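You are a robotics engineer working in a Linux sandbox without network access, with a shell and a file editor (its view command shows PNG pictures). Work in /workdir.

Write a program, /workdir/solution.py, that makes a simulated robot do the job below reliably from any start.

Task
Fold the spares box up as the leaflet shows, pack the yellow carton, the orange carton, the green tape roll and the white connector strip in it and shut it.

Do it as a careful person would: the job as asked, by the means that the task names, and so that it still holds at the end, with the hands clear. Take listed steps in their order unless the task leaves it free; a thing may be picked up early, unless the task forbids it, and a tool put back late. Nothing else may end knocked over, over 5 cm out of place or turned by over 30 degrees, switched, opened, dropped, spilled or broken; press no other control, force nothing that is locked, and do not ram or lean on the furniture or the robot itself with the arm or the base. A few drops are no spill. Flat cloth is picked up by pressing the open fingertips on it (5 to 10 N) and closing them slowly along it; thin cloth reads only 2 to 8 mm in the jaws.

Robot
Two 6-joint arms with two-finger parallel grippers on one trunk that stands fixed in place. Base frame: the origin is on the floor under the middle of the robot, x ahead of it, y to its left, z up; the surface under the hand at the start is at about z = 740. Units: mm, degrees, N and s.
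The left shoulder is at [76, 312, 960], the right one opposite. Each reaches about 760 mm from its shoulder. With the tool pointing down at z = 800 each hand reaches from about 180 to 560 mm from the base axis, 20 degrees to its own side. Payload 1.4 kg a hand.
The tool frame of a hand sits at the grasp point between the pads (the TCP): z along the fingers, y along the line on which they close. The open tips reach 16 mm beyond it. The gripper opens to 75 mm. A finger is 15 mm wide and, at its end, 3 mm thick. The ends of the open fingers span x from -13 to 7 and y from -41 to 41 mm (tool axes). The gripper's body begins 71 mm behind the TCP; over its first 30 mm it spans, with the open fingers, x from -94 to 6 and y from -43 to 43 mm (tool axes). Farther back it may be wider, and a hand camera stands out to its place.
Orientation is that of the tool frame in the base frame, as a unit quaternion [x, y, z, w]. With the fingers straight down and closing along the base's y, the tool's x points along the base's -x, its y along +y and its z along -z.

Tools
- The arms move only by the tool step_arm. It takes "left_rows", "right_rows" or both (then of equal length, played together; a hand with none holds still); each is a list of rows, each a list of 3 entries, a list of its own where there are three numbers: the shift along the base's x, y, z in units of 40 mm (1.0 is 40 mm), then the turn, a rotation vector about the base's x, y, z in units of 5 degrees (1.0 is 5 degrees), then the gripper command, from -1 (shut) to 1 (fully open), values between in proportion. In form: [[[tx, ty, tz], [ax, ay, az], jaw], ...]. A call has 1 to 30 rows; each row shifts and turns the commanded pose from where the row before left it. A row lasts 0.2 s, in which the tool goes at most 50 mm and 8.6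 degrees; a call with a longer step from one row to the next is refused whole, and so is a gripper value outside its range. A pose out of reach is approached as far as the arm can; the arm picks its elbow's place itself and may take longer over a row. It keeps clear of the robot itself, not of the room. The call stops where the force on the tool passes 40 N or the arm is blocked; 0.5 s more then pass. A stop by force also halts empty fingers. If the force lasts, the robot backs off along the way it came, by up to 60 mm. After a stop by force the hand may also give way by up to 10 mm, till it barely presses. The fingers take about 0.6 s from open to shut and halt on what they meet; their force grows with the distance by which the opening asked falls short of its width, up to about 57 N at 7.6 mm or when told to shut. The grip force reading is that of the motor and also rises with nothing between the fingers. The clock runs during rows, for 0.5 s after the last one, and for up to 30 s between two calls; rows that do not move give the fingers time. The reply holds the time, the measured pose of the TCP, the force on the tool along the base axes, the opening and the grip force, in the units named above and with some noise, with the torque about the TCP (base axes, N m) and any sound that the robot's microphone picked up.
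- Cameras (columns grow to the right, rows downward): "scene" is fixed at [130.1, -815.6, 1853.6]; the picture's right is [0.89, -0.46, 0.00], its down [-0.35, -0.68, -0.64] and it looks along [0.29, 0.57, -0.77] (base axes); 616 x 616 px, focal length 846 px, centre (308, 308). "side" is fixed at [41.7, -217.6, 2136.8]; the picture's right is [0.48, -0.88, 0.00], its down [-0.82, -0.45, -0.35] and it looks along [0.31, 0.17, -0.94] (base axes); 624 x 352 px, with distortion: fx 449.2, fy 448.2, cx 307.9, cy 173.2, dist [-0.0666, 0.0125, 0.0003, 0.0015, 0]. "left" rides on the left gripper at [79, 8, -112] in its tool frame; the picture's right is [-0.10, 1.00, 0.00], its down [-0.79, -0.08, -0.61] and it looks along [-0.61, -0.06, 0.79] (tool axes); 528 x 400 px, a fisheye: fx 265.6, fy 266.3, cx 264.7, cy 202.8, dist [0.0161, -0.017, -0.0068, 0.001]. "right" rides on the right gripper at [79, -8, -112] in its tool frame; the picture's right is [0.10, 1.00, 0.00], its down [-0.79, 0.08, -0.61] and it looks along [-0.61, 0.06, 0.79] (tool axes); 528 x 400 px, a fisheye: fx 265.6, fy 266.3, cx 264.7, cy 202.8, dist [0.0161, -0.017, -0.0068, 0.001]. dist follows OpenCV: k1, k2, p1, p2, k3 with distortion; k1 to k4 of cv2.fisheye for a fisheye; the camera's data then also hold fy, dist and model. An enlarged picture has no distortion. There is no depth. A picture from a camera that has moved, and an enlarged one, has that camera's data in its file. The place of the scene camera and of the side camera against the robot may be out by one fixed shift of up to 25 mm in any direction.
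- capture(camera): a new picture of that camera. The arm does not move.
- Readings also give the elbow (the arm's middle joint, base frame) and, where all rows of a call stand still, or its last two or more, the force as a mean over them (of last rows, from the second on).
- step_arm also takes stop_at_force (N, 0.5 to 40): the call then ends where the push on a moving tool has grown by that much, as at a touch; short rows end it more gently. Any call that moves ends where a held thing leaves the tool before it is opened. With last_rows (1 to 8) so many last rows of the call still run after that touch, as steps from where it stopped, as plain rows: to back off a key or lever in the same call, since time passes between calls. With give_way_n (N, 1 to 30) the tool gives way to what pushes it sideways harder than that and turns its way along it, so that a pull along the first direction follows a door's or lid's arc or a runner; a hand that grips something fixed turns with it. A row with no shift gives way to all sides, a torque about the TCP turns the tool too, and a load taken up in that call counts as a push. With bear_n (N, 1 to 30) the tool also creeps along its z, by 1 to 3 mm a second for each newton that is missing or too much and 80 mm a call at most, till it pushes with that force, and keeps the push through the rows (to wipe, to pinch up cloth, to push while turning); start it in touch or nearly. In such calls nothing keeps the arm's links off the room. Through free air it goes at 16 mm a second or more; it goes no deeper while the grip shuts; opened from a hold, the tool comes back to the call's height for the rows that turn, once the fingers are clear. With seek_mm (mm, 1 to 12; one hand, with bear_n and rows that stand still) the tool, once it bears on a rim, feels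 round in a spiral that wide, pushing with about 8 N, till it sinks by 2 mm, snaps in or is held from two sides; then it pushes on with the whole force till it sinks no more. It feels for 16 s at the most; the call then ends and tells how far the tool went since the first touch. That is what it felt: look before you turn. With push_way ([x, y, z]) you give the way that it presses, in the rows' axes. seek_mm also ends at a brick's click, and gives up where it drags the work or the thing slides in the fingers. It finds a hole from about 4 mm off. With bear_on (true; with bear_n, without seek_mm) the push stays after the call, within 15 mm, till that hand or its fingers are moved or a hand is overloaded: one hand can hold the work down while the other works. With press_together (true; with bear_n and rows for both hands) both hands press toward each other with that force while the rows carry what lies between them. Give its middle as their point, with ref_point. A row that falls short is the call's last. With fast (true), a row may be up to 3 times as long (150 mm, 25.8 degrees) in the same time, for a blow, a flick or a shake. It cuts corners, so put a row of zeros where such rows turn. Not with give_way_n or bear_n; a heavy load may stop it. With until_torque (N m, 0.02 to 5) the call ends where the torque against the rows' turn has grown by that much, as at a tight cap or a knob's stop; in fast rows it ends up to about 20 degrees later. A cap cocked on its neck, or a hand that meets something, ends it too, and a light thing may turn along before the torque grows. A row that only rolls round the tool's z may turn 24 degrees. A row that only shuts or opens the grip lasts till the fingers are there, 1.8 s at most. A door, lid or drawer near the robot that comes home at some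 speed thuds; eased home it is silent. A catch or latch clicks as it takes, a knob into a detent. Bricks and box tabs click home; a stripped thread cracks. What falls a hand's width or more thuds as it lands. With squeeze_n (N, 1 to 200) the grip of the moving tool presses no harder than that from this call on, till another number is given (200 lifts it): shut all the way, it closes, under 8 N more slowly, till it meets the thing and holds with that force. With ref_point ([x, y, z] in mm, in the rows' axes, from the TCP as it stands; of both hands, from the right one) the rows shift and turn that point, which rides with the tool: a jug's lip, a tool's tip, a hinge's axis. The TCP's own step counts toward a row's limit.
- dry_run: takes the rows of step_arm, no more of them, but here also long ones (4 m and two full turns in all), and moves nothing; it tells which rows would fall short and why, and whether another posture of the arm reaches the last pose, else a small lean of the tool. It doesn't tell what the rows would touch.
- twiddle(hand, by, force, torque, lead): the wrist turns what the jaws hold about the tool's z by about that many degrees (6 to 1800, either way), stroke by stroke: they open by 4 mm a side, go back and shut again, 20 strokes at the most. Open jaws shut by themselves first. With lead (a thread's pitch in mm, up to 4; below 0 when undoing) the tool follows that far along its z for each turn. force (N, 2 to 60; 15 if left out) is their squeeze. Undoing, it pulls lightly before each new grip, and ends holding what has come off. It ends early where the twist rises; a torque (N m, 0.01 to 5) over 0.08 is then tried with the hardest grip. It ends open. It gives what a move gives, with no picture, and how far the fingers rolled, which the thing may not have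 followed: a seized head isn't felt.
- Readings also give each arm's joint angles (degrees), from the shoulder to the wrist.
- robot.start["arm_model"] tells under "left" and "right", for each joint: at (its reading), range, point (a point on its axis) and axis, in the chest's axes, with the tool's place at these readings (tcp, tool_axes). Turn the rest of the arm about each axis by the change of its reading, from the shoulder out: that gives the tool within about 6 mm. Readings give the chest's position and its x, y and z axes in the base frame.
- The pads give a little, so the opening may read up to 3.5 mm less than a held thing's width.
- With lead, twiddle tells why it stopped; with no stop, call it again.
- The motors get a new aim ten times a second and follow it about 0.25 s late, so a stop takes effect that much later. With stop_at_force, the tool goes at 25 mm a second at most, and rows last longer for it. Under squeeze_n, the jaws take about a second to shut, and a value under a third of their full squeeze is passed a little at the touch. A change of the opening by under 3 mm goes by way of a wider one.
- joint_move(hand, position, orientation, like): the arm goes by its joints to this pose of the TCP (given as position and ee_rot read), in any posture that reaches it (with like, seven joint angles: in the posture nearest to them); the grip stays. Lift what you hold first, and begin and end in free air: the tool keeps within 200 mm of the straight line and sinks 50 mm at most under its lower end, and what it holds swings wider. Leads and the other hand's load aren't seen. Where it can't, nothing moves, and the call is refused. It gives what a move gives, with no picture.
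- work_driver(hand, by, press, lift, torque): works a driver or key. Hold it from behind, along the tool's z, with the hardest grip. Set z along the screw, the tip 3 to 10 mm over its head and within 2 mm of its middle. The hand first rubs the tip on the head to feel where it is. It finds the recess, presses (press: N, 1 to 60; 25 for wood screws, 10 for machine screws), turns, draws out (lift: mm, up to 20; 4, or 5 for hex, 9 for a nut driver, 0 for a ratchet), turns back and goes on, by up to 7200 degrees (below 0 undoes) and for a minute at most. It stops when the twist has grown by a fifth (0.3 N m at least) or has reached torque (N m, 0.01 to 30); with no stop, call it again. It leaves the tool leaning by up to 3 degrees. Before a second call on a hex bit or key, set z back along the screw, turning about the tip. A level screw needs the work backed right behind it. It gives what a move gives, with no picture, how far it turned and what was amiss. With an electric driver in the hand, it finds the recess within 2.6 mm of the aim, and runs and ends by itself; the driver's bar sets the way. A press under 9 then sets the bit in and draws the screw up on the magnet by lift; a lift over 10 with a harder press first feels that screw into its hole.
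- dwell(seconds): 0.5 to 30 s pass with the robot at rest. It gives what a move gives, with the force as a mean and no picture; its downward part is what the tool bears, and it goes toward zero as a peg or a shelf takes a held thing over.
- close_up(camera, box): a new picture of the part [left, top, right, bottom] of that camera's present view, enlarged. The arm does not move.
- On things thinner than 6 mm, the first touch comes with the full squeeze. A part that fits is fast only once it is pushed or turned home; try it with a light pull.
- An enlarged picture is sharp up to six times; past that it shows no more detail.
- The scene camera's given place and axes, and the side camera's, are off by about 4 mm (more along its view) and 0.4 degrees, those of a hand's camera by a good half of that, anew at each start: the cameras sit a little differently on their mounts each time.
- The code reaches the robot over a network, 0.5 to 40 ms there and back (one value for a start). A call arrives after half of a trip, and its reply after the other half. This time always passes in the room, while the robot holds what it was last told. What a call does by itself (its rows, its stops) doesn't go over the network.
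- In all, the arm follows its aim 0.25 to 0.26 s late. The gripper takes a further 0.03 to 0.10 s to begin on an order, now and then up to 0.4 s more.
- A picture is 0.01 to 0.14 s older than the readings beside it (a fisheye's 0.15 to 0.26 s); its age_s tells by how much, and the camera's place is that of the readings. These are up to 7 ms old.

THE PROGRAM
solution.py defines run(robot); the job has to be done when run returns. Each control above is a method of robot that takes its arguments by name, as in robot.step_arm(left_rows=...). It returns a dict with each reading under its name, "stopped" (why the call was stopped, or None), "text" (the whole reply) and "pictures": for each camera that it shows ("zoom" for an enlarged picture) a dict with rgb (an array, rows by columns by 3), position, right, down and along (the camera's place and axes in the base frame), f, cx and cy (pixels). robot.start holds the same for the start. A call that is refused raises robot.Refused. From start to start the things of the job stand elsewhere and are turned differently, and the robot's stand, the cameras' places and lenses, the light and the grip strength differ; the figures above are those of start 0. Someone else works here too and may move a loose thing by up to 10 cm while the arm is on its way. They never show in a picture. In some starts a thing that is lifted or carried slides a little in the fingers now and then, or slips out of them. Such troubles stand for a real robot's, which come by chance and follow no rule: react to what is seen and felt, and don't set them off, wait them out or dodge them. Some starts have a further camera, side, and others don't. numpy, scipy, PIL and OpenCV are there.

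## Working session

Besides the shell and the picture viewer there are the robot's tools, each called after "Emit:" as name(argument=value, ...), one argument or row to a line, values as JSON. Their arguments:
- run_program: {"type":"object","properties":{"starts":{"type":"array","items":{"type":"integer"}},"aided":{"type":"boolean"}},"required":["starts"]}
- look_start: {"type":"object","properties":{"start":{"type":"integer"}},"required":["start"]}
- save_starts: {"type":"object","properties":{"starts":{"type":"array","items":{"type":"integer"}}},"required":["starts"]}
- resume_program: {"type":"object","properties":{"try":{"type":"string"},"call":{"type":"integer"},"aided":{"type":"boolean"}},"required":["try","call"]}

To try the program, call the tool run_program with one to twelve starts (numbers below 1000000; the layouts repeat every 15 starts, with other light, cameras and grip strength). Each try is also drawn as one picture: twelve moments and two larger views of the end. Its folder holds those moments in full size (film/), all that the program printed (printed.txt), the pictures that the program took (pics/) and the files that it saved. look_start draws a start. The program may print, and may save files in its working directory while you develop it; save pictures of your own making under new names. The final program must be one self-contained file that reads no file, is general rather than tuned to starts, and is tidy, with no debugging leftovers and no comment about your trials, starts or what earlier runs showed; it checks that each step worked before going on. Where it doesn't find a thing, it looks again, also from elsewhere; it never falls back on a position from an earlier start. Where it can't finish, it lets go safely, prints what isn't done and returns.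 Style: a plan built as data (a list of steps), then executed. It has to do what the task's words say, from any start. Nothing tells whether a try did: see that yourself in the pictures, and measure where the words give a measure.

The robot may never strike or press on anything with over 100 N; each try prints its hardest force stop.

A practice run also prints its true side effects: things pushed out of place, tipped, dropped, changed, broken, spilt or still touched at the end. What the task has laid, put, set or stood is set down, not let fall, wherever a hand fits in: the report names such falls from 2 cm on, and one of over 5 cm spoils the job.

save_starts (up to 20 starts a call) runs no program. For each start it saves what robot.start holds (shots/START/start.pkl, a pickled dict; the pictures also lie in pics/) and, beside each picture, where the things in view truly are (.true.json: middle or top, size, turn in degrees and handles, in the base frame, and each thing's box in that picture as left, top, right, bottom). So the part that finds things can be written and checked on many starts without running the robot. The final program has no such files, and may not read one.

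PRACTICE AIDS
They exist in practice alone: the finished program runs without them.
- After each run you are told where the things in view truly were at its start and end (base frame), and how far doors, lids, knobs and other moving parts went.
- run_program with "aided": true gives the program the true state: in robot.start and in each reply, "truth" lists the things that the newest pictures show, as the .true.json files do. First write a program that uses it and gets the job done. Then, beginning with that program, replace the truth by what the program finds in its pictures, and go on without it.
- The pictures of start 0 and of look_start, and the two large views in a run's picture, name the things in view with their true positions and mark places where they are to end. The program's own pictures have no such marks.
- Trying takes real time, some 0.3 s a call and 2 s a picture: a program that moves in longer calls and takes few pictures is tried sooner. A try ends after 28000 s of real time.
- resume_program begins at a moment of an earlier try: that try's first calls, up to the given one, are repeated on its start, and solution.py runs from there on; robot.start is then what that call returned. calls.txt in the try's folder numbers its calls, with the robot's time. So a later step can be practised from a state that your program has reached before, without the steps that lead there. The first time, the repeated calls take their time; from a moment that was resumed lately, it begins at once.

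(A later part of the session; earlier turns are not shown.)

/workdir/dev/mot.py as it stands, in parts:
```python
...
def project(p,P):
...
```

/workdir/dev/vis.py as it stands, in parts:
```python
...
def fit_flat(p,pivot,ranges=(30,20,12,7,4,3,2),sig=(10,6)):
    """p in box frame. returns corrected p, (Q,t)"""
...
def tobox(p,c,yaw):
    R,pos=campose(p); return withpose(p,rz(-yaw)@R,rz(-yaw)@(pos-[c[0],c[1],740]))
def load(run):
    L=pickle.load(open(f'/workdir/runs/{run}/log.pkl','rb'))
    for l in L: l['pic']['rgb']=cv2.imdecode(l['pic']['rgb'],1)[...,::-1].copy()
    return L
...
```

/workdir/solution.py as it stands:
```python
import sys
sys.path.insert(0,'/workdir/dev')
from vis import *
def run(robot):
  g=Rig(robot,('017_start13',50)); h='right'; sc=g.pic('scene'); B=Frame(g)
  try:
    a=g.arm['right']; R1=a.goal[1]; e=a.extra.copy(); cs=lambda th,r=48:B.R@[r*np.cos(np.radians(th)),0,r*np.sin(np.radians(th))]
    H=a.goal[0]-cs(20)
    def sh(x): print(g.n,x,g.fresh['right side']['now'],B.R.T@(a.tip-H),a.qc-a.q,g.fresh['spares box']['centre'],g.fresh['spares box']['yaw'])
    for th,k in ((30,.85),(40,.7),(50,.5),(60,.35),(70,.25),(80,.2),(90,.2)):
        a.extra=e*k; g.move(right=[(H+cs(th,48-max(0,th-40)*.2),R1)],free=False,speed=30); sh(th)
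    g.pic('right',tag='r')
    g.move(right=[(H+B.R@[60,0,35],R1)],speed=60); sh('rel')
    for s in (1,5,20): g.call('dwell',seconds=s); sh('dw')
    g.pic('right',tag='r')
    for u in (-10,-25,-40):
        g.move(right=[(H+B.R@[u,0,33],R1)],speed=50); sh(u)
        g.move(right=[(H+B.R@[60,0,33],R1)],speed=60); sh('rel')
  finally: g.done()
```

```bash
cd /workdir/dev; cat kin.py; cat mot.py
```

```text
import numpy as np
from scipy.spatial.transform import Rotation as Rot
def rx(a): return Rot.from_euler('x',a,degrees=True).as_matrix()
def ry(a): return Rot.from_euler('y',a,degrees=True).as_matrix()
def rz(a): return Rot.from_euler('z',a,degrees=True).as_matrix()
DOWN=np.diag([-1.,1,-1])
SIDE={'left':1,'right':-1}
LO=np.array([-148,-88,2,-88,2,-118.]);HI=np.array([173,118,175,88,178,118.])
def ik(hand,p,R):
    s=SIDE[hand]
    w=p-44*R[:,0]-166.3*R[:,2]-np.array([60,300*s,960.])
    az=np.degrees(np.arctan2(w[1],w[0]))
    phi,b,c=Rot.from_matrix(rz(-az)@R@DOWN).as_euler('YXZ',degrees=True)
    r=np.hypot(w[0],w[1])-20+74*np.sin(np.radians(phi)); z=w[2]+74*np.cos(np.radians(phi))
    d=np.hypot(r,z); L1,L2=264,252.24
    ce=(d*d-L1*L1-L2*L2)/(2*L1*L2)
    e=np.arccos(np.clip(ce,-1,1))
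    q2=np.degrees(np.arctan2(r,z)-np.arctan2(L2*np.sin(e),L1+L2*np.cos(e)))
    q3=np.degrees(e)+13.76
    q4=phi-q2-q3+180
    q=np.array([-s*az,q2,q3,q4,90+s*b,s*c])
    return q,516.24-d
def fk(hand,q):
    s=SIDE[hand]; R=rz(-s*q[0]); p=np.array([60,300*s,960.])+R@[20,0,0]; pts=[p]
    R=R@ry(q[1]); p=p+R@[0,0,264]; pts.append(p)
    R=R@ry(q[2]-90); p=p+R@[245,0,60]; pts.append(p)
    R=R@ry(q[3]-90); p=p+R@[0,0,-74]; pts.append(p)
    R=R@rx(s*(q[4]-90))@rz(s*q[5])@DOWN
    return p+R@[44,0,166.3],R,pts
def jac(h,q):
    p,R,_=fk(h,q);J=[]
    for i in range(6):
        d=np.zeros(6);d[i]=0.01
        p2,R2,_=fk(h,q+d);J.append(np.r_[(p2-p)/1000,Rot.from_matrix(R2@R.T).as_rotvec()]/np.radians(.01))
    return np.array(J).T
import pickle,cv2
from kin import *
from col import *
np.set_printoptions(precision=1,suppress=True,linewidth=200)
FRIC=np.array([.40,1.5,.95,1.1,1.05,1.0])
TIP=np.array([0,0,16.])
def rotvec(R): return Rot.from_matrix(R).as_rotvec(degrees=True)
def turn(v): return Rot.from_rotvec(v,degrees=True).as_matrix()
class Arm:
    def __init__(s,name,r):
        s.name=name; s.read(r); s.sync(); s.jaw=1. if s.gap>70 else s.gap/37.5-1
        if s.gap<1: s.jaw=-1.
    def read(s,r):
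        h=s.name
        s.q=np.delete(np.array(r[h+'_joint angles']),2)
        s.R=fk(h,s.q)[1]; s.tcp=np.array(r[h+'_position']); s.q=ik(h,s.tcp,s.R)[0]
        s.tip=s.tcp+s.R@TIP; s.gap=r[h+'_finger_gap']; s.force=np.array(r[h+'_force'])
    def sync(s):
        s.qd=s.q.copy(); s.qc=s.q.copy(); s.way=np.zeros(6); s.extra=np.zeros(6); s.goal=(s.tip.copy(),s.R.copy())
class Rig:
    def __init__(s,robot,resume=None):
        s.robot=robot; s.log=[]; s.n=0; s.states={}
        s.arm={h:Arm(h,robot.start) for h in SIDE} if not resume else None
        if resume:
            st=pickle.load(open(f'/workdir/runs/{resume[0]}/states.pkl','rb')); s.n=resume[1]
            s.states={k:v for k,v in st.items() if k<=s.n}; s.arm=pickle.loads(st[s.n])
        s.truth={}; s.note(robot.start)
    def note(s,r):
        s.fresh={t['name'].replace('spares box ',''):t for t in r.get('truth',[])}; s.truth.update(s.fresh)
    def call(s,name,**k):
        r=getattr(s.robot,name)(**k); s.n+=1; s.note(r)
        if 'left_position' in r:
            for a in s.arm.values(): a.read(r)
            x=[l for l in r['text'].split('\n') if not l.startswith(('left_','right_','chest','time')) and 'joints allow' not in l]
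            if x or r['stopped']: print('   !!',s.n,r['stopped'],x)
        s.states[s.n]=pickle.dumps(s.arm)
        return r
    def done(s):
        pickle.dump(s.states,open('states.pkl','wb')); pickle.dump(s.log,open('log.pkl','wb'))
    def pic(s,cam,box=None,tag=None):
        r=s.call('close_up',camera=cam,box=[int(b) for b in box]) if box is not None else s.call('capture',camera=cam)
        p=r['pictures']['zoom' if box is not None else cam]; p['cam']=cam
        q=dict(p); q['rgb']=cv2.imencode('.jpg',p['rgb'][...,::-1],[1,95])[1]
        s.log.append(dict(n=s.n,tag=tag,pic=q,truth=s.fresh,arm={h:dict(a.__dict__) for h,a in s.arm.items()}))
        if tag: cv2.imwrite(f'v{s.n:04d}_{tag}.jpg',p['rgb'][...,::-1])
        return p
    def send(s,seq,jaws,**k):
        seq={h:list(v)+[v[-1]]*2 for h,v in seq.items()}; jaws={h:list(v)+[v[-1]]*2 for h,v in jaws.items()}
        rows={h:[] for h in seq}; last={h:s.arm[h].qc for h in seq}; qs=[]
        for i in range(len(next(iter(seq.values())))):
            m=1
            for h in seq:
                (p0,R0,_),(p1,R1,_)=fk(h,last[h]),fk(h,seq[h][i])
                m=max(m,int(np.ceil(max(np.linalg.norm(p1-p0)/47,np.linalg.norm(rotvec(R1@R0.T))/8))))
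            for j in range(m):
                qs.append({})
                for h in seq:
                    a,b=(last[h]+(seq[h][i]-last[h])*t/m for t in (j,j+1))
                    (p0,R0,_),(p1,R1,_)=fk(h,a),fk(h,b); qs[-1][h]=b
                    rows[h].append([((p1-p0)/40).tolist(),(rotvec(R1@R0.T)/5).tolist(),float(jaws[h][i])])
            last={h:seq[h][i] for h in seq}
        for x in qs[::-2]:
            c=clear(*[v for h,a in s.arm.items() for v in (x[h]-a.extra if h in x else a.q,max(a.gap,37.5*(a.jaw+1)))])
            if c<4: raise ValueError(f'arms meet {c}')
        for i in range(0,len(qs),30):
            for h in seq: s.arm[h].qc=qs[min(i+30,len(qs))-1][h]
            r=s.call('step_arm',**{h+'_rows':rows[h][i:i+30] for h in seq},**k)
            if 'out of reach' in r['text']: raise ValueError('short')
            if r['stopped']:
                for h in seq: s.arm[h].sync()
                break
        return r
    def move(s,speed=120,spin=30,settle=0,free=True,**paths):
        """paths: hand=[(tip,R,gap),...]"""
        n=len(next(iter(paths.values()))); seq={h:[] for h in paths}; jaws={h:[] for h in paths}
        for h in paths:
            if free: s.arm[h].qd=s.arm[h].q.copy(); s.arm[h].extra=np.zeros(6)
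        for i in range(n):
            m=max(max(np.linalg.norm(w[i][0]-s.arm[h].goal[0])/speed,np.linalg.norm(rotvec(w[i][1]@s.arm[h].goal[1].T))/spin) for h,w in paths.items())
            m=max(1,int(np.ceil(m/.2)))
            for h,w in paths.items():
                a=s.arm[h]; (p0,R0),(p1,R1)=a.goal,w[i][:2]; v=rotvec(R1@R0.T)
                j0=a.jaw; j1=j0 if len(w[i])<3 or w[i][2] is None else w[i][2]/37.5-1
                for t in np.arange(1,m+1)/m:
                    R=turn(v*t)@R0; q,room=ik(h,p0+(p1-p0)*t-R@TIP,R)
                    if room<1 or (q<LO+1.5).any() or (q>HI-1.5).any(): raise ValueError(f'reach {h} {p1} {q} {room}')
                    d=q-a.qd; mv=np.abs(d)>.12
                    a.way=np.where(mv,np.sign(d),a.way); a.qd=np.where(mv,q,a.qd)
                    seq[h].append(q+a.way*FRIC+a.extra); jaws[h].append(j0+(j1-j0)*t)
                a.goal=(np.array(p1,float),R1); a.jaw=j1
        r=s.send(seq,jaws)
        if settle: s.settle(list(paths),settle)
        return r
    def settle(s,hands,tol=1.,n=4):
        for _ in range(n):
            seq={}
            for h in hands:
                a=s.arm[h]
                if np.linalg.norm(a.tip-a.goal[0])<tol: continue
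                q=ik(h,a.goal[0]-a.goal[1]@TIP,a.goal[1])[0]; e=q-a.q
                mv=np.abs(e)>[.08,.08,.1,.15,.2,.5]; same=np.sign(e)==a.way
                a.extra=np.where(mv,np.where(same,a.extra+e,-.15*np.sign(e)*FRIC),a.extra); a.way=np.where(mv,np.sign(e),a.way)
                seq[h]=[q+a.way*FRIC+a.extra]
            if not seq: break
            s.send(seq,{h:[s.arm[h].jaw] for h in seq})
    def show(s,t,h):
        a=s.arm[h]; print(s.n,t,h,'tip',a.tip,'err',a.tip-a.goal[0],'rot',rotvec(a.R@a.goal[1].T),'F',a.force,'gap',a.gap)
    def angles(s,t=''):
        b=s.fresh.get('spares box',{})
        print(s.n,t,b.get('centre'),b.get('yaw'),b.get('tilt'),' '.join(''.join(w[0] for w in n.split())+'=%d'%v['now'] for n,v in sorted(s.fresh.items()) if 'now' in v))
def project(p,P):
    d=np.asarray(P,float)-p['position']; x,y,z=d@p['right'],d@p['down'],d@p['along']
    if p.get('model')=='fisheye':
        r=np.hypot(x,y)+1e-9; t=np.arctan2(r,z); k=p['dist']; t2=t*t
        g=t*(1+t2*(k[0]+t2*(k[1]+t2*(k[2]+t2*k[3]))))/r; x,y=x*g,y*g
    else:
        x,y=x/z,y/z
        if p.get('model')=='radial':
            k=p['dist']; r2=x*x+y*y; g=1+k[0]*r2+k[1]*r2*r2; x,y=x*g,y*g
    return np.stack([x*p['f']+p['cx'],y*p.get('fy',p['f'])+p['cy']],-1)
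def zbox(p,P,rad):
    c=project(p,P); H,W=p['rgb'].shape[:2]; r=rad*p['f']/((np.asarray(P)-p['position'])@p['along']); r=min(r,H/2); rw=r*W/H
    c=np.clip(c,[rw,r],[W-rw,H-r]); return [c[0]-rw,c[1]-r,c[0]+rw,c[1]+r]
KP=np.array([80,80,80,10,10,10.])
def tool(z,x):
    z=np.array(z,float); z/=np.linalg.norm(z); x=np.array(x,float); x=x-z*(x@z); x/=np.linalg.norm(x)
    return np.stack([x,np.cross(z,x),z],1)
def push(g,h,F,n=3):
    a=g.arm[h]; q=ik(h,a.goal[0]-a.goal[1]@TIP,a.goal[1])[0]
    e=np.degrees(jac(h,q).T@np.r_[F,np.cross(a.goal[1]@TIP/1000,F)]/KP); a.extra=e
    q1=q+a.way*FRIC+e
    g.send({h:[a.qc+(q1-a.qc)*t/n for t in range(1,n+1)]},{h:[a.jaw]*n})
class Frame:
    def __init__(s,g):
        b=g.truth['spares box']; s.c=np.array([*b['centre'][:2],740.]); s.R=rz(b['yaw'])
    def __call__(s,u,v,w): return s.c+s.R@[u,v,w]
    def inv(s,p): return s.R.T@(p-s.c)
def ptjac(h,q,pt):
    J=jac(h,q); r=(pt-fk(h,q)[0])
    return (J[:3]*1000+np.cross(J[3:].T,r).T)*np.pi/180
def load_offset(h,q,pt,F): return np.degrees(ptjac(h,q,pt).T@F*57.3/1000/KP)
def reach(h,tip,R,m=4):
    q,room=ik(h,tip-R@TIP,R); return q if room>m and (q>LO+m).all() and (q<HI-m).all() else None
def best_hold(h,tip,others,maxtilt=35):
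    o='left' if h=='right' else 'right'; tree=cKDTree(np.concatenate([cloud(o,ik(o,p-R@TIP,R)[0],g) for p,R,g in others])); best=(-1e9,)
    for ax in range(-40,41,10):
        for ay in range(-40,41,10):
            for r in range(-150,151,30):
                R=turn([ax,ay,0])@rz(r)@DOWN; q=reach(h,tip,R,8)
                if np.hypot(ax,ay)>maxtilt or q is None or reach(h,tip+[0,0,70],R) is None: continue
                c=tree.query(cloud(h,q,0)[::2],distance_upper_bound=70)[0].min(); best=max(best,(min(c,60)-.5*np.hypot(ax,ay)-.03*abs(q[5]),c,ax,ay,r))
    print('hold',best); return turn([*best[2:4],0])@rz(best[4])@DOWN
```

```bash
cd /workdir/dev; cat vis.py; cat col.py; cat mock.py; cat sheet.py; cat p
```

```text
from mot import *
T=2.8
def mirror(P): return [(-u,v) for u,v in P][::-1]
def both(P): return P+mirror(P)
PAN={'base':(None,None,None,both([(86.5,-81.5),(86.5,81.5)])),
 'fw':('base',(0,-81.5),(-1,0),both([(87.2,-130),(87.2,-81.5)])),
 'wt':('fw',(0,-130),(-1,0),both([(83.7,-137),(83.7,-130)])),
 'iw':('wt',(0,-137),(-1,0),both([(29.8,-182.3),(32.5,-185.3),(62,-185.3),(64.8,-182.3),(80.3,-182.3),(83.5,-137)])),
 'bw':('base',(0,81.5),(1,0),both([(86.5,81.5),(86.5,129.7)])),
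 'l':('bw',(0,129.7),(1,0),both([(82.7,129.7),(82.7,283)])),
 'lf':('l',(0,283),(1,0),both([(77,283),(66,322)]))}
for n,s in (('r',1),('l',-1)):
    m=(lambda P:P) if s>0 else mirror
    PAN[n+'s']=('base',(86.5*s,0),(0,-s),m([(86.5,-78.5),(134.5,-78.5),(134.5,78.5),(86.5,78.5)]))
    PAN[n+'fe']=(n+'s',(111*s,-78.3),(-1,0),m([(89.3,-78.3),(89.3,-138),(122.3,-138),(132.2,-118.5),(132.2,-78.3)]))
    PAN[n+'be']=(n+'s',(111*s,78.3),(1,0),m([(89.7,78.3),(132.6,78.3),(132.6,114.5),(122.5,133.5),(89.7,133.5)]))
    PAN[n+'lw']=('l',(81.5*s,206),(0,-s),m([(81.5,136),(90,138),(96.5,142.5),(102.5,149),(111,161),(122,180),(122,262),(81.5,276)]))
SLOTS=[[(29.3,-77.5),(29.3,-73),(65.5,-73),(65.5,-77.5)]]; SLOTS.append(mirror(SLOTS[0]))
def frames(ang):
    F={'base':(np.eye(3),np.array([0,0,T/2]))}
    for n,(par,p,ax,_) in PAN.items():
        if par:
            R,t=F[par]; Q=turn(np.array([*ax,0.])*ang.get(n,0)); p=np.array([*p,0.]); F[n]=(R@Q,t+R@(p-Q@p))
    return F
def inside(poly,P):
    a=np.array(poly,float); b=np.roll(a,-1,0); x,y=P[:,0,None],P[:,1,None]
    return ((((a[:,1]>y)!=(b[:,1]>y))&(x<a[:,0]+(y-a[:,1])*(b[:,0]-a[:,0])/(b[:,1]-a[:,1]+1e-9))).sum(1)%2)==1
def samples(step=5):
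    out={}
    for n,v in PAN.items():
        S=[]
        for poly in [v[3]]+(SLOTS if n=='base' else []):
            a=np.array(poly,float)
            for p,q in zip(a,np.roll(a,-1,0)):
                L=np.linalg.norm(q-p); d=(q-p)/L; k=int(L/step)
                S+=[[*(p+d*L*(i+.5)/k),0,*d,0] for i in range(k)]
        S=np.array(S); o=S[:,:2]+S[:,[4,3]]*[1,-1]*.5
        free=~np.any([inside(w[3],o)&(m!=n) for m,w in PAN.items()],0)
        out[n]=(S[:,:3],S[:,3:],free)
    return out
SAM=samples()
def campose(p): return np.stack([p['right'],p['down'],p['along']],1).astype(float),np.array(p['position'],float)
def withpose(p,R,c): return dict(p,right=R[:,0],down=R[:,1],along=R[:,2],position=c)
def outline(p,ang,im=None,S=1,col=(255,0,0)):
    im=cv2.resize(p['rgb'],None,fx=S,fy=S,interpolation=cv2.INTER_CUBIC) if im is None else im
    for n,(R,t) in frames(ang).items():
        sg=np.sign((p['position']-t)@R[:,2]); a=np.array(PAN[n][3]); a=np.concatenate([np.linspace(x,y,12) for x,y in zip(a,np.roll(a,-1,0))])
        x=(project(p,np.c_[a,np.full(len(a),sg*T/2)]@R.T+t)+.5)*S-.5
        cv2.polylines(im,[np.clip(x*16,-1e6,1e6).astype('i4')],True,col,1,cv2.LINE_AA,4)
    return im
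def fit_flat(p,pivot,ranges=(30,20,12,7,4,3,2),sig=(10,6)):
    """p in box frame. returns corrected p, (Q,t)"""
    rgb=cv2.GaussianBlur(p['rgb'].astype('f4'),(0,0),.7); red=rgb[...,0]; rg=(rgb[...,0]-rgb[...,1])/(rgb[...,0]+rgb[...,1]+30)
    P=np.concatenate([s[0][s[2]] for s in SAM.values()])+[0,0,T]; D=np.concatenate([s[1][s[2]] for s in SAM.values()])
    R0,c0=campose(p); x=np.zeros(6)
    def cam(x): Q=turn(x[3:]); return withpose(p,Q@R0,pivot+Q@(c0-pivot)+x[:3])
    for r in ranges:
        c=cam(x); a=project(c,P); d=project(c,P+D*.5)-a; n=d[:,::-1]*[-1,1]; n/=np.linalg.norm(n,axis=1)[:,None]
        s=np.arange(-r-3,r+3.01,.5); X=(a[:,None]+n[:,None]*s[:,None]).astype('f4')
        I=cv2.remap(red,X[...,0],X[...,1],cv2.INTER_LINEAR,borderMode=cv2.BORDER_REPLICATE); C=cv2.remap(rg,X[...,0],X[...,1],cv2.INTER_LINEAR)
        G=(I[:,5:-7]-I[:,7:-5])/(I[:,:-12]+20)*(C[:,:-12]>.05)*((C[:,12:]<-.03)|(r<4)&(C[:,9:-3]<.08)); ss=s[6:-6]
        k=np.clip((G*np.exp(-.5*(ss/r)**2)).argmax(1),1,len(ss)-2); i=np.arange(len(k)); g0,g1,g2=G[i,k-1],G[i,k],G[i,k+1]
        off=ss[k]+.25*np.clip((g2-g0)/(2*g1-g0-g2+1e-6),-1,1); ok=g1>.04
        J=np.stack([((project(cam(x+e*.01),P)-a)*n).sum(1)/.01 for e in np.eye(6)],1)[ok]; off=off[ok]
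        W0=np.diag(np.repeat(1/np.array(sig,float)**2,3)); dx=np.zeros(6)
        for sc in np.geomspace(r,max(.5,r/8),8):
            w=1/(1+((off-J@dx)/sc)**2)**2/max(sc,1)**2/4
            dx=np.linalg.solve(J.T*w@J+W0,J.T*w@off-W0@x)
        x+=dx
    res=off-J@dx
    return cam(x),x,int((abs(res)<1).sum()),len(res),np.median(abs(res))
def tobox(p,c,yaw):
    R,pos=campose(p); return withpose(p,rz(-yaw)@R,rz(-yaw)@(pos-[c[0],c[1],740]))
def load(run):
    L=pickle.load(open(f'/workdir/runs/{run}/log.pkl','rb'))
    for l in L: l['pic']['rgb']=cv2.imdecode(l['pic']['rgb'],1)[...,::-1].copy()
    return L
def truepose(g,h,tag=None):
    a=g.arm[h]; p=g.pic(h,tag=tag); b=g.truth['spares box']; B=Frame(g); piv=B.inv(a.tcp)
    c,x,n,m,r=fit_flat(tobox(p,b['centre'],b['yaw']),piv)
    R=turn(x[3:])@B.R.T@a.R
    return piv+x[:3]+R@TIP,R,x
from kin import *
from scipy.spatial import cKDTree
def boxpts(lo,hi,d=12):
    ax=[np.linspace(a,b,max(2,int((b-a)/d)+1)) for a,b in zip(lo,hi)]
    P=np.stack(np.meshgrid(*ax),-1).reshape(-1,3); return P[((P==lo)|(P==hi)).any(1)]
def cyl(a,b,r,d=14):
    a,b=np.array(a,float),np.array(b,float); z=(b-a)/np.linalg.norm(b-a); x=np.cross(z,[.3,.5,.8]); x/=np.linalg.norm(x); y=np.cross(z,x)
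    t=np.linspace(0,2*np.pi,13)[:-1]; ring=r*(np.outer(np.cos(t),x)+np.outer(np.sin(t),y))
    return (np.linspace(a,b,int(np.linalg.norm(b-a)/d)+2)[:,None]+ring).reshape(-1,3)
def finger(d=5):
    P=[]
    for s in np.arange(0,81,d):
        x0=np.interp(s,[0,40,55,68,76,80],[-9,-42,-57,-75,-90,-94]); th=np.interp(s,[0,30,80],[3,7.5,22])
        for x in np.linspace(x0,6+s/40,int((7-x0)/d)+2): P+=[[x,0,16-s],[x,th,16-s]]
    return np.array(P)
FING=finger()
BODY=np.r_[boxpts([-94,-43,-92],[6,43,-68]),cyl([-44,0,-92],[-44,0,-200],29),cyl([-15,0,-124],[75,0,-124],6),boxpts([73,-18,-140],[103,18,-106])]
WR=np.r_[boxpts([30,-30,-35],[100,30,38]),cyl([0,-35,74],[0,35,74],33),boxpts([-10,-35,20],[60,35,74])]
def cloud(h,q,gap,parts=False):
    p,R,pts=fk(h,q); s=SIDE[h]; R4=rz(-s*q[0])@ry(q[1]+q[2]+q[3]-180)
    f=FING+[0,gap/2,0]
    L=[np.r_[f,f*[1,-1,1]]@R.T+p,BODY@R.T+p,WR@R4.T+pts[3],cyl(pts[1],pts[2],35,20),cyl(pts[0],pts[1],40,25)]
    return L if parts else np.concatenate(L)
def clear(ql,gl,qr,gr): return cKDTree(cloud('left',ql,gl)).query(cloud('right',qr,gr))[0].min()
import sys,os,json,glob,runpy; sys.path.insert(0,'/workdir/dev')
import mot,vis
from mot import *
class Mock:
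    def __init__(s,st,res=None):
        s.start=pickle.load(open(f'/workdir/shots/{st}/start.pkl','rb')); T={}
        for f in glob.glob(f'/workdir/shots/{st}/pics/*.true.json'):
            for t in json.load(open(f))['things']: T[t['name']]=t
        s.q={h:Arm(h,s.start).q for h in SIDE}; s.qc=dict(s.q); s.gap={h:75 for h in SIDE}
        if res:
            A=pickle.loads(pickle.load(open(f'/workdir/runs/{res[0]}/states.pkl','rb'))[res[1]])
            s.q={h:A[h].q for h in SIDE}; s.qc={h:A[h].qc for h in SIDE}
            for l in pickle.load(open(f'/workdir/runs/{res[0]}/log.pkl','rb')):
                if l['n']<=res[1]: T.update({t['name']:t for t in l['truth'].values()})
        s.start['truth']=list(T.values())
    def step_arm(s,**k):
        r=dict(stopped=None,text='time',truth=s.start['truth'])
        for h in SIDE:
            for t,a,j in k.get(h+'_rows',[]):
                p,R,_=fk(h,s.qc[h]); q,room=ik(h,p+np.array(t)*40,turn(np.array(a)*5)@R); s.qc[h]=q; s.gap[h]=(j+1)*37.5
                if room<0 or (q<LO).any() or (q>HI).any(): print('CMD OUT',h,q,room)
                s.q[h]=np.clip(s.q[h],q-FRIC,q+FRIC)
            r.update({h+'_joint angles':np.insert(s.q[h],2,0),h+'_position':fk(h,s.q[h])[0],h+'_finger_gap':s.gap[h],h+'_force':[0,0,0]})
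        return r
    def dwell(s,**k): return s.step_arm()
    def capture(s,camera): return dict(s.step_arm(),pictures=s.start['pictures'])
    def close_up(s,camera,box): return dict(s.step_arm(),pictures={'zoom':s.start['pictures'][camera]})
import re
m=re.search(r"Rig\(robot,\('(\w+)',(\d+)\)",open('/workdir/solution.py').read()); res=(m[1],int(m[2])) if m else None
vis.fit_flat=lambda p,*a,**k:(p,np.zeros(6),0,0,0)
os.makedirs('/tmp/mock',exist_ok=True); os.chdir('/tmp/mock')
runpy.run_path('/workdir/solution.py')['run'](Mock(int(sys.argv[1]) if not res else int(res[0].split('start')[1]),res)); print('MOCK OK')
import sys,glob,cv2,numpy as np,os
# sheet.py [run] [pattern] [cols] [size]
run=sys.argv[1] if len(sys.argv)>1 and sys.argv[1]!='-' else os.path.basename(sorted(glob.glob('/workdir/runs/*'))[-1])
pat=sys.argv[2] if len(sys.argv)>2 else '*'; cols=int(sys.argv[3]) if len(sys.argv)>3 else 4; S=int(sys.argv[4]) if len(sys.argv)>4 else 400
fs=sorted(set(sum([glob.glob(f'/workdir/runs/{run}/v{p}.jpg') for p in pat.split(',')],[]))); ims=[cv2.imread(f) for f in fs]
H=max(int(S*i.shape[0]/i.shape[1]) for i in ims); cols=min(cols,len(fs))
W=np.zeros(((len(fs)+cols-1)//cols*H,cols*S,3),'u1')
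for k,(f,i) in enumerate(zip(fs,ims)):
    i=cv2.resize(i,(S,int(S*i.shape[0]/i.shape[1])),interpolation=cv2.INTER_AREA); i=(255*(i/255.)**.75).astype('u1')
    cv2.putText(i,(f.split('/')[-2].split('start')[-1]+':' if '*' in run else '')+os.path.basename(f)[1:-4],(3,14),0,.45,(0,255,255),1); W[k//cols*H:k//cols*H+i.shape[0],k%cols*S:k%cols*S+S]=i
cv2.imwrite('/workdir/dev/a.png',W); print(len(fs),W.shape)
#!/bin/bash
cd /workdir; d=$(ls -d runs/* | tail -1); echo $d; cat $d/printed.txt | cut -c1-${1:-200}
```

View /workdir/start0/pics/000_scene.png

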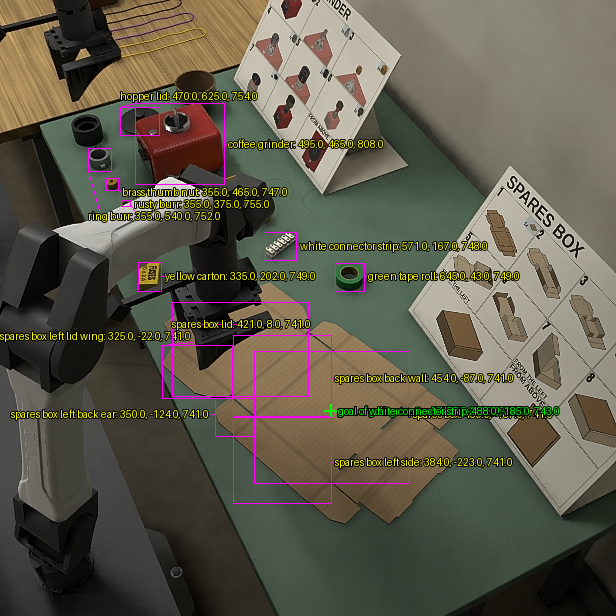

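```bash
cd /workdir; ls shots/13/pics; cat dev/rect.py; python3 - <<'E'
import json,glob
for f in glob.glob('/workdir/shots/13/pics/*side*.true.json'):
    for t in json.load(open(f))['things']: print(t)
E
ls runs/018_start13 runs/018_start13/film; cat runs/018_start13/printed.txt
```

```text
000_left.json
000_left.png
000_left.true.json
000_right.json
000_right.png
000_right.true.json
000_scene.json
000_scene.png
000_scene.true.json
000_side.json
000_side.png
000_side.true.json
import pickle,json,numpy as np,glob,cv2
from collections import defaultdict
acc=defaultdict(list)
for s in range(15):
    T={}
    for f in glob.glob(f'shots/{s}/pics/*.true.json'):
        for t in json.load(open(f))['things']: T[t['name']]=t
    b=T['spares box']; c=np.array(b['centre'][:2]); 
    # yaw from parts
    a=np.radians(b['yaw']); R=np.array([[np.cos(a),np.sin(a)],[-np.sin(a),np.cos(a)]])
    for n,t in T.items():
        if n.startswith('spares box ') and 'pivot' in t:
            acc[n].append(np.r_[R@(t['centre'][:2]-c),R@(t['pivot'][:2]-c),R@t['axis'][:2],R@(t['handles'][0][:2]-c) if 'handles' in t else [0,0]])
np.set_printoptions(precision=1,suppress=True)
for n,v in acc.items(): print(n,len(v),np.mean(v,0))
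z=pickle.load(open('runs/003_start7/z.pkl','rb'))
p=z[5]['pictures']['zoom']; print({k:v for k,v in p.items() if k!='rgb'})
a=np.radians(-20.3); S=3
u,v=np.meshgrid(np.arange(-170*S,170*S)/S,np.arange(360*S,-230*S,-1)/S)
P=np.stack([487+u*np.cos(a)-v*np.sin(a),-249+u*np.sin(a)+v*np.cos(a),u*0+743],-1)-p['position']
X=P@p['right']/(P@p['along'])*p['f']+p['cx'];Y=P@p['down']/(P@p['along'])*p['f']+p['cy']
im=cv2.remap(p['rgb'],X.astype('f4'),Y.astype('f4'),cv2.INTER_CUBIC)
im=np.clip(im*1.5,0,255).astype('u1')
im=np.ascontiguousarray(np.rot90(im,-1))
cv2.imwrite('dev/a.png',im[...,::-1])
{'name': 'spares box', 'centre': [417.0, -60.0, 741.0], 'size': [173.0, 163.0, 3.0], 'yaw': -160.0, 'tilt': 0, 'foot_top_z': [740.0, 743.0], 'box': [299, 121, 373, 193]}
{'name': 'yellow carton', 'centre': [424.0, 275.0, 749.0], 'size': [52.0, 34.0, 19.0], 'yaw': 62.0, 'tilt': 0, 'foot_top_z': [740.0, 759.0], 'box': [243, 238, 268, 260]}
{'name': 'spares box inside', 'top': [417.0, -62.0, 743.0], 'size': [146.0, 126.0], 'yaw': -160.0}
{'name': 'orange carton', 'centre': [338.0, 176.0, 749.0], 'size': [58.0, 30.0, 18.0], 'yaw': 48.0, 'tilt': 0, 'foot_top_z': [740.0, 758.0], 'box': [295, 233, 319, 249]}
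{'name': 'green tape roll', 'centre': [539.0, 280.0, 749.0], 'size': [47.0, 47.0, 19.0], 'yaw': -80.0, 'tilt': 0, 'foot_top_z': [740.0, 759.0], 'box': [211, 213, 231, 232]}
{'name': 'white connector strip', 'centre': [645.0, 115.0, 748.0], 'size': [60.0, 20.0, 17.0], 'yaw': 134.0, 'tilt': 0, 'foot_top_z': [740.0, 757.0], 'box': [230, 141, 238, 164]}
{'name': 'rusty burr', 'centre': [355.0, 525.0, 755.0], 'size': [27.0, 27.0, 30.0], 'yaw': -90.0, 'tilt': 0, 'foot_top_z': [740.0, 770.0], 'box': [203, 342, 215, 355]}
{'name': 'brass thumb nut', 'centre': [355.0, 615.0, 747.0], 'size': [20.0, 20.0, 14.0], 'yaw': -90.0, 'tilt': 0, 'foot_top_z': [740.0, 754.0]}
{'name': 'ring burr', 'centre': [355.0, 690.0, 752.0], 'size': [48.0, 39.0, 25.0], 'yaw': -90.0, 'tilt': 0, 'foot_top_z': [740.0, 765.0]}
{'name': 'spares box right side', 'centre': [313.0, -98.0, 741.0], 'moves': 'turns', 'axis': [-0.34, 0.94, 0.0], 'pivot': [335.0, -90.0, 741.0], 'now': 0.0, 'shut_open': [90.0, 0.0], 'box': [362, 147, 393, 198]}
{'name': 'spares box right front ear', 'centre': [276.0, 3.0, 741.0], 'handles': [[272.0, 26.0, 741.0]], 'moves': 'turns', 'axis': [0.94, 0.34, 0.0], 'pivot': [285.0, -25.0, 741.0], 'now': -0.0, 'shut_open': [90.0, 0.0], 'box': [356, 193, 379, 217]}
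{'name': 'new burr', 'centre': [400.0, 455.0, 755.0], 'size': [27.0, 27.0, 30.0], 'yaw': -90.0, 'tilt': 0, 'foot_top_z': [740.0, 770.0], 'box': [209, 307, 221, 319]}
{'name': 'coffee grinder', 'centre': [495.0, 615.0, 808.0], 'size': [115.0, 150.0, 136.0], 'yaw': -90.0, 'tilt': 0, 'foot_top_z': [740.0, 876.0], 'box': [89, 300, 174, 359]}
{'name': 'spares box front wall', 'centre': [380.0, 39.0, 741.0], 'moves': 'turns', 'axis': [0.94, 0.34, 0.0], 'pivot': [388.0, 16.0, 741.0], 'now': -0.0, 'shut_open': [90.0, 0.0], 'box': [293, 173, 361, 210]}
{'name': 'spares box right back ear', 'centre': [349.0, -197.0, 741.0], 'handles': [[360.0, -215.0, 741.0]], 'moves': 'turns', 'axis': [-0.94, -0.34, 0.0], 'pivot': [339.0, -172.0, 741.0], 'now': 0.0, 'shut_open': [90.0, 0.0]}
{'name': 'spares box wall top', 'centre': [371.0, 65.0, 741.0], 'moves': 'turns', 'axis': [0.94, 0.34, 0.0], 'pivot': [372.0, 62.0, 741.0], 'now': -0.0, 'shut_open': [90.0, 0.0], 'box': [294, 190, 355, 212]}
runs/018_start13:
calls.txt
film
film.png
log.pkl
pics
printed.txt
solution.py
states.pkl
v0059_r.jpg
v0064_r.jpg

runs/018_start13/film:
00_25s.png
01_30s.png
02_36s.png
03_47s.png
04_54s.png
05_57s.png
06_63s.png
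07_69s.png
08_76s.png
09_104s.png
10_110s.png
11_112s.png
52 30 0.0 [-19.2 -12.9  48.2] [-0.5 -1.  -0.6 -0.6  0.7 -1. ] [417.0, -60.0, 741.0] -160.0
53 40 0.0 [-15.9 -10.2  48.7] [-0.6 -1.2 -1.3  1.5  0.1 -1. ] [417.0, -60.0, 741.0] -160.0
54 50 0.0 [-6.7 -5.5 43.4] [-0.4  1.2 -1.4  1.6 -0.9 -0.7] [417.0, -60.0, 741.0] -160.0
55 60 0.0 [-2.4 -3.5 42.3] [-0.3  1.1 -1.3  1.4 -0.7 -0.7] [417.0, -60.0, 741.0] -160.0
56 70 0.0 [-2.4 -2.3 41. ] [-0.3  1.1 -1.3  1.4 -0.7 -0.6] [417.0, -60.0, 741.0] -160.0
57 80 0.0 [-6.3 -2.  39.9] [-0.4  0.9 -1.   1.2 -0.8 -0.8] [417.0, -60.0, 741.0] -160.0
58 90 0.0 [-12.   -2.   39.3] [-0.4  1.2 -1.2  1.  -0.7 -0.7] [417.0, -60.0, 741.0] -160.0
60 rel 0.0 [59.7  0.7 34.8] [ 0.4 -1.5  0.9 -0.9  0.8  0.7] [417.0, -60.0, 741.0] -160.0
61 dw 0.0 [59.8  0.6 34.8] [ 0.4 -1.6  1.  -1.   0.8  0.8] [417.0, -60.0, 741.0] -160.0
62 dw 0.0 [60.2  0.5 34.8] [ 0.4 -1.5  0.9 -1.   0.8  0.7] [417.0, -60.0, 741.0] -160.0
63 dw 0.0 [61.5  0.5 34.6] [ 0.2 -1.3  0.4 -0.7  0.7  0.7] [417.0, -60.0, 741.0] -160.0
65 -10 0.0 [-6.5 -0.2 30.9] [-0.6  1.7 -1.9  1.8 -1.  -0.9] [417.0, -60.0, 741.0] -160.0
66 rel 0.0 [61.   2.2 32.8] [ 0.5 -1.4  0.7 -1.1  0.7  1.1] [417.0, -60.0, 741.0] -160.0
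67 -25 0.0 [-21.4   0.5  31.1] [-0.4  1.4 -1.4  1.  -0.9 -0.8] [417.0, -60.0, 741.0] -160.0
68 rel 0.0 [59.9  2.7 34.6] [ 0.6 -1.3  1.  -1.6  0.6  1.1] [417.0, -60.0, 741.0] -160.0
69 -40 0.0 [-36.6  -0.5  31.5] [-0.6  1.6 -1.6  1.3 -1.  -1.2] [417.0, -60.0, 741.0] -160.0
70 rel 0.0 [61.8  1.1 32.7] [ 0.2 -1.3  0.4 -0.8  0.5  0.5] [417.0, -60.0, 741.0] -160.0
```

```bash
cd /workdir; cat runs/017_start13/solution.py; cat runs/017_start13/printed.txt | head -40; python3 - <<'E'
import cv2,numpy as np
a=cv2.imread('/workdir/shots/13/pics/000_scene.png');b=cv2.imread('/workdir/shots/13/pics/000_side.png')
b=cv2.resize(b,None,fx=616/352,fy=616/352)
cv2.imwrite('/workdir/dev/a.png',np.hstack([a,b[:616]]))
E
```

```text
import sys
sys.path.insert(0,'/workdir/dev')
from vis import *
def run(robot):
  g=Rig(robot,('016_start13',15)); h='right'; sc=g.pic('scene'); B=Frame(g)
  try:
    R0=B.R@tool([0,0,-1],[0,1,0]); a=g.arm['right']; push(g,'left',[0,0,-18])
    for t,sy,gap,F in ((7,1,30,8),(5,-1,0,8),(10,1,20,5)):
      B=Frame(g); off=gap/2+(3 if sy<0 else 0); cor=np.zeros(3); Q=np.eye(3)
      def P(u,w):
        R=B.R@Q.T@ry(t)@B.R.T@R0
        return (B(*(np.array([u,30,w])-cor))-R[:,1]*sy*off,R,gap)
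      fin=lambda: a.tip+a.R[:,1]*sy*off
      def sh(x):
        tp,R,_=truepose(g,h); f=tp+R[:,1]*sy*off
        print(g.n,f"{x}:{f[0]:.1f},{f[2]:.1f}={g.fresh['right side']['now']:.0f}",rotvec(R@(B.R.T@R0).T),a.qc-a.q,g.fresh['spares box']['centre'],g.fresh['spares box']['yaw'])
      g.move(right=[P(139,40),P(139,15)],settle=1)
      tp,R,x=truepose(g,h); Q=turn(x[3:]); cor=tp+R[:,1]*sy*off-B.inv(fin())
      g.move(right=[P(138,8)],settle=1)
      tp,R,x=truepose(g,h); cor=tp+R[:,1]*sy*off-B.inv(fin())
      g.move(right=[P(135,-5)],free=False,speed=15)
      sh('t')
      q0=a.q.copy(); d=-B.R[:,0]; e=load_offset(h,q0,fin(),d*F+[0,0,-2])
      g.send({h:[q0+e*f for f in (.3,.6,1)]},{h:[a.jaw]*3}); sh('f')
      q1=a.q.copy(); e=load_offset(h,q0,fin(),d*F)
      a.goal=(a.tip.copy(),a.R.copy()); a.qd=a.q.copy(); a.extra=e+np.sign(e)*FRIC*[0,0,0,1,1,0]; p0,R1=a.goal; a.way[:]=0
      g.move(right=[(p0+B.R@[48*np.cos(np.radians(th))-48,0,48*np.sin(np.radians(th))],R1) for th in (10,20)],free=False,speed=30); sh('up')
      g.pic('right',tag='r')
      if g.fresh['right side']['now']>5: break
      a.goal=(a.tip,a.R)
  finally: g.done()
29 t:139.1,-3.0=0 [0.1 6.6 0. ] [-0.5  1.9 -1.3 -1.7  0.7 -1.2] [416.0, -60.0, 741.0] -160.0
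31 f:134.0,-2.5=0 [-0.   7.6  0. ] [-0.4 -0.7 -2.1 -9.8  2.2 -1.9] [417.0, -60.0, 741.0] -160.0
33 up:58.2,43.1=0 [-2.5 22.7  0.8] [-0.6 -0.8 -0.5 -0.9  0.8 -1. ] [417.0, -60.0, 741.0] -160.0
46 t:136.8,-2.7=0 [-0.   4.9 -0.4] [-0.6  2.  -1.3 -1.6 -0.7 -0.9] [417.0, -60.0, 741.0] -160.0
48 f:133.6,-2.0=0 [-0.2  5.6 -0.4] [-0.4 -0.7 -2.1 -9.9  2.2 -2.1] [417.0, -60.0, 741.0] -160.0
50 up:134.9,11.0=11 [ 0.1  5.5 -0.4] [-0.8 -3.3 -4.3 -8.9  4.  -3.1] [417.0, -60.0, 741.0] -160.0
```

View /workdir/dev/a.png

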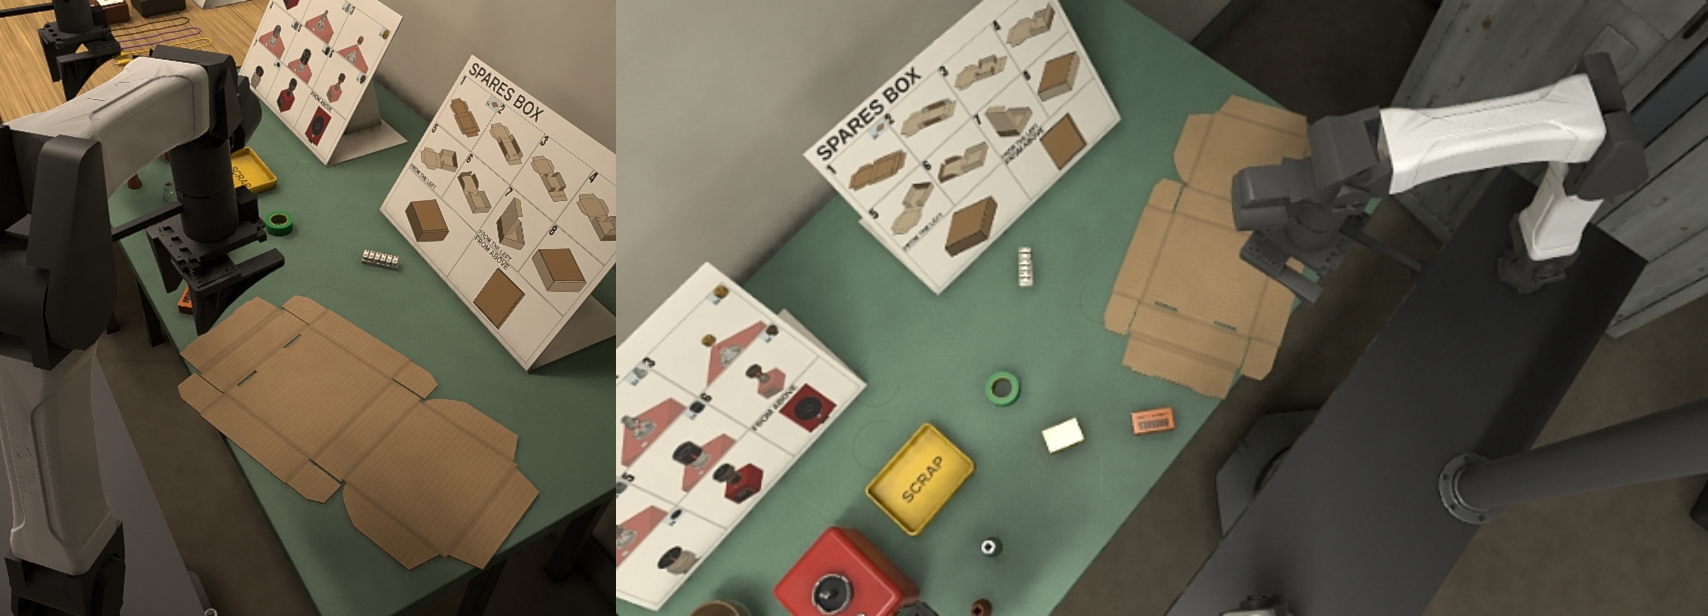

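```bash
cd /workdir; ls runs/002_start0 runs/002_start0/pics runs/003_start7/pics | head -80
```

```text
runs/002_start0:
calls.txt
film.png
printed.txt
solution.py
z0.png
z1.png
z2.png
z3.png
z4.png
z5.png
z6.png
z7.png

runs/003_start7/pics:
000_left.json
000_left.png
000_right.json
000_right.png
000_scene.json
000_scene.png
000_side.json
000_side.png
001_zoom.json
001_zoom.png
002_zoom.json
002_zoom.png
003_zoom.json
003_zoom.png
004_zoom.json
004_zoom.png
005_zoom.json
005_zoom.png
006_zoom.json
006_zoom.png
007_zoom.json
007_zoom.png
008_zoom.json
008_zoom.png
009_zoom.json
009_zoom.pngls: cannot access 'runs/002_start0/pics': No such file or directory
```

```bash
cd /workdir; python3 - <<'E'
import cv2,numpy as np,glob
fs=sorted(glob.glob('runs/003_start7/pics/00[1-5]_zoom.png'))
ims=[cv2.imread(f) for f in fs]; print([i.shape for i in ims])
W=np.vstack([np.hstack(ims[1:3]),np.hstack(ims[3:5])])
cv2.imwrite('dev/a.png',W)
E
```

```text
[(616, 616, 3), (616, 616, 3), (616, 616, 3), (616, 616, 3), (616, 616, 3)]
```

View /workdir/dev/a.png

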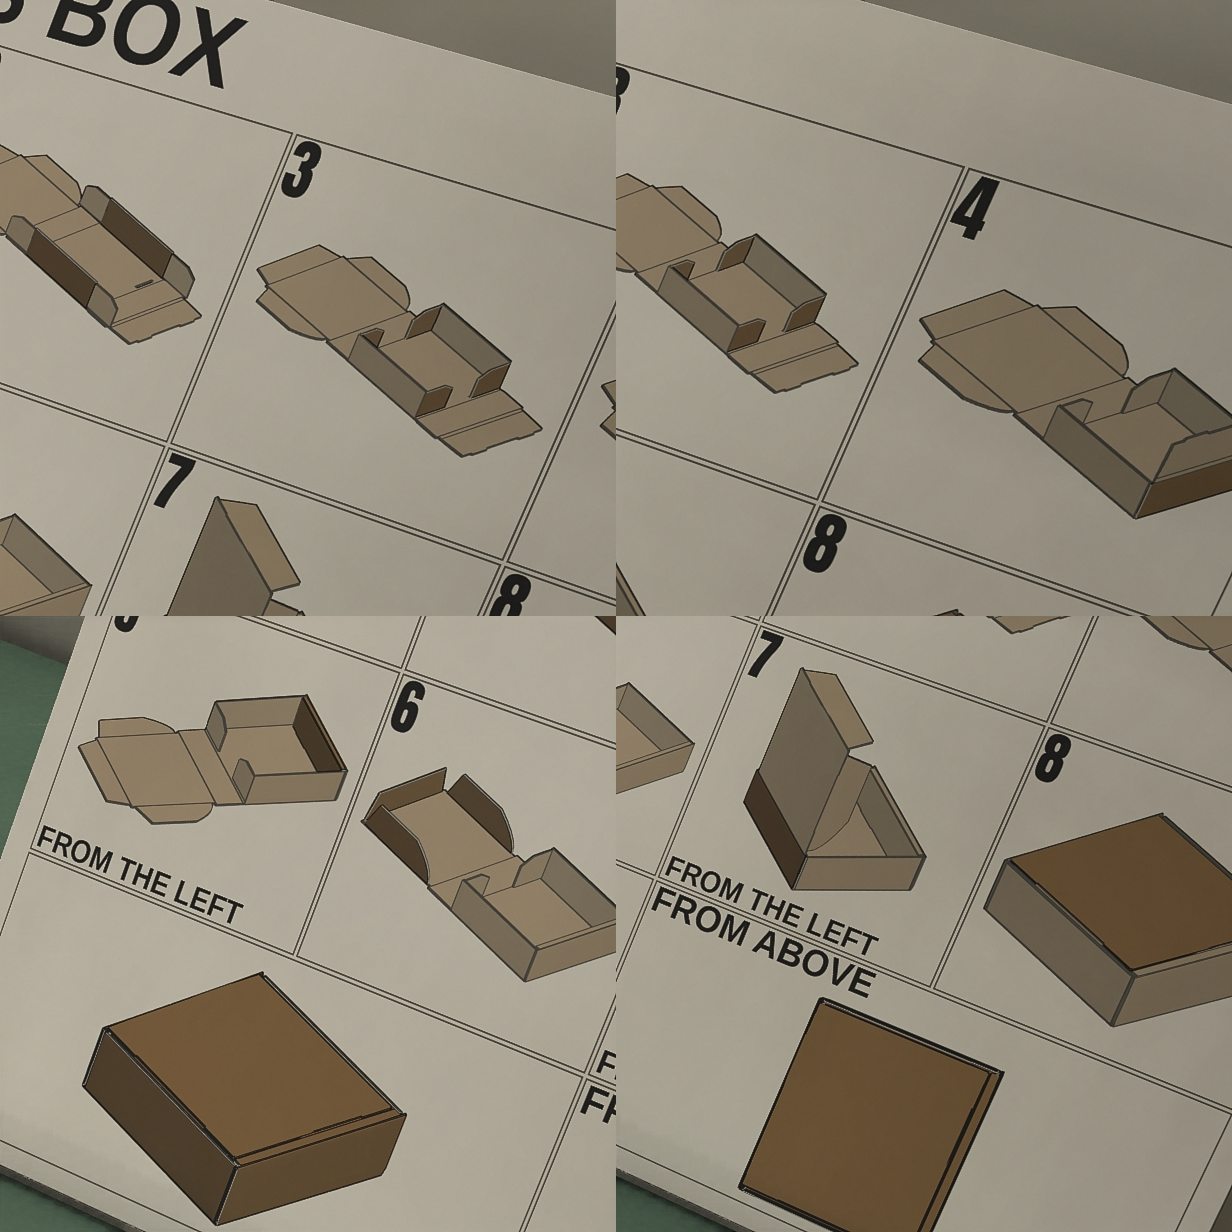

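```bash
cd /workdir; python3 - <<'E'
import cv2,numpy as np,glob
im=cv2.imread('runs/003_start7/pics/001_zoom.png')
cv2.imwrite('dev/a.png',im)
E
```

```text
(no output)
```

View /workdir/dev/a.png

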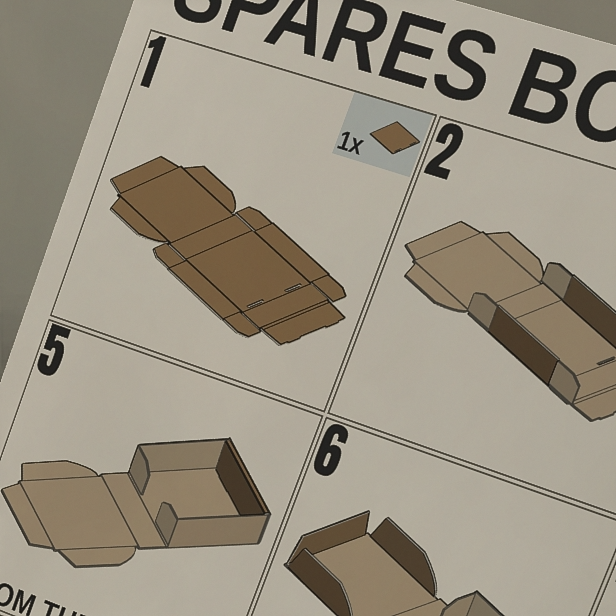

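```bash
cd /workdir; cat > dev/top.py <<'E'
import sys,json,glob
sys.path.insert(0,'/workdir/dev')
from vis import *
def truth(s):
    T={}
    for f in glob.glob(f'/workdir/shots/{s}/pics/*.true.json'):
        for t in json.load(open(f))['things']: T[t['name']]=t
    return T
if __name__=='__main__':
  ims=[]
  for s in range(15):
    st=pickle.load(open(f'/workdir/shots/{s}/start.pkl','rb')); b=truth(s)['spares box']
    p=tobox(st['pictures']['side'],b['centre'],b['yaw']); c,x,n,m,r=fit_flat(p,np.zeros(3),ranges=(12,7,4,3,2),sig=(20,.3))
    S=.3; y,X=np.meshgrid(np.arange(550,-750,-1/S),np.arange(1000,150,-1/S))
    P=(np.stack([X,y,X*0+740],-1)-[*b['centre'][:2],740])@rz(b['yaw'])
    u=project(c,P).astype('f4'); im=cv2.remap(p['rgb'],u[...,0],u[...,1],cv2.INTER_LINEAR); im=(255*(im/255)**.7).astype('u1')
    for gx in range(200,1000,100): cv2.line(im,(0,int((1000-gx)*S)),(8,int((1000-gx)*S)),(255,255,0))
    for gx in range(200,1000,100):
        for gy in range(-700,501,100): cv2.circle(im,(int((550-gy)*S),int((1000-gx)*S)),1 if gy else 2,(255,255,0) if gx!=400 else (255,0,0),-1)
    cv2.putText(im,str(s),(10,20),0,.6,(255,255,255),2); ims.append(im)
  cv2.imwrite('/workdir/dev/a.png',np.vstack([np.hstack(ims[i:i+3]) for i in range(0,15,3)])[...,::-1])
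E
python3 dev/top.py
```

```text
(no output)
```

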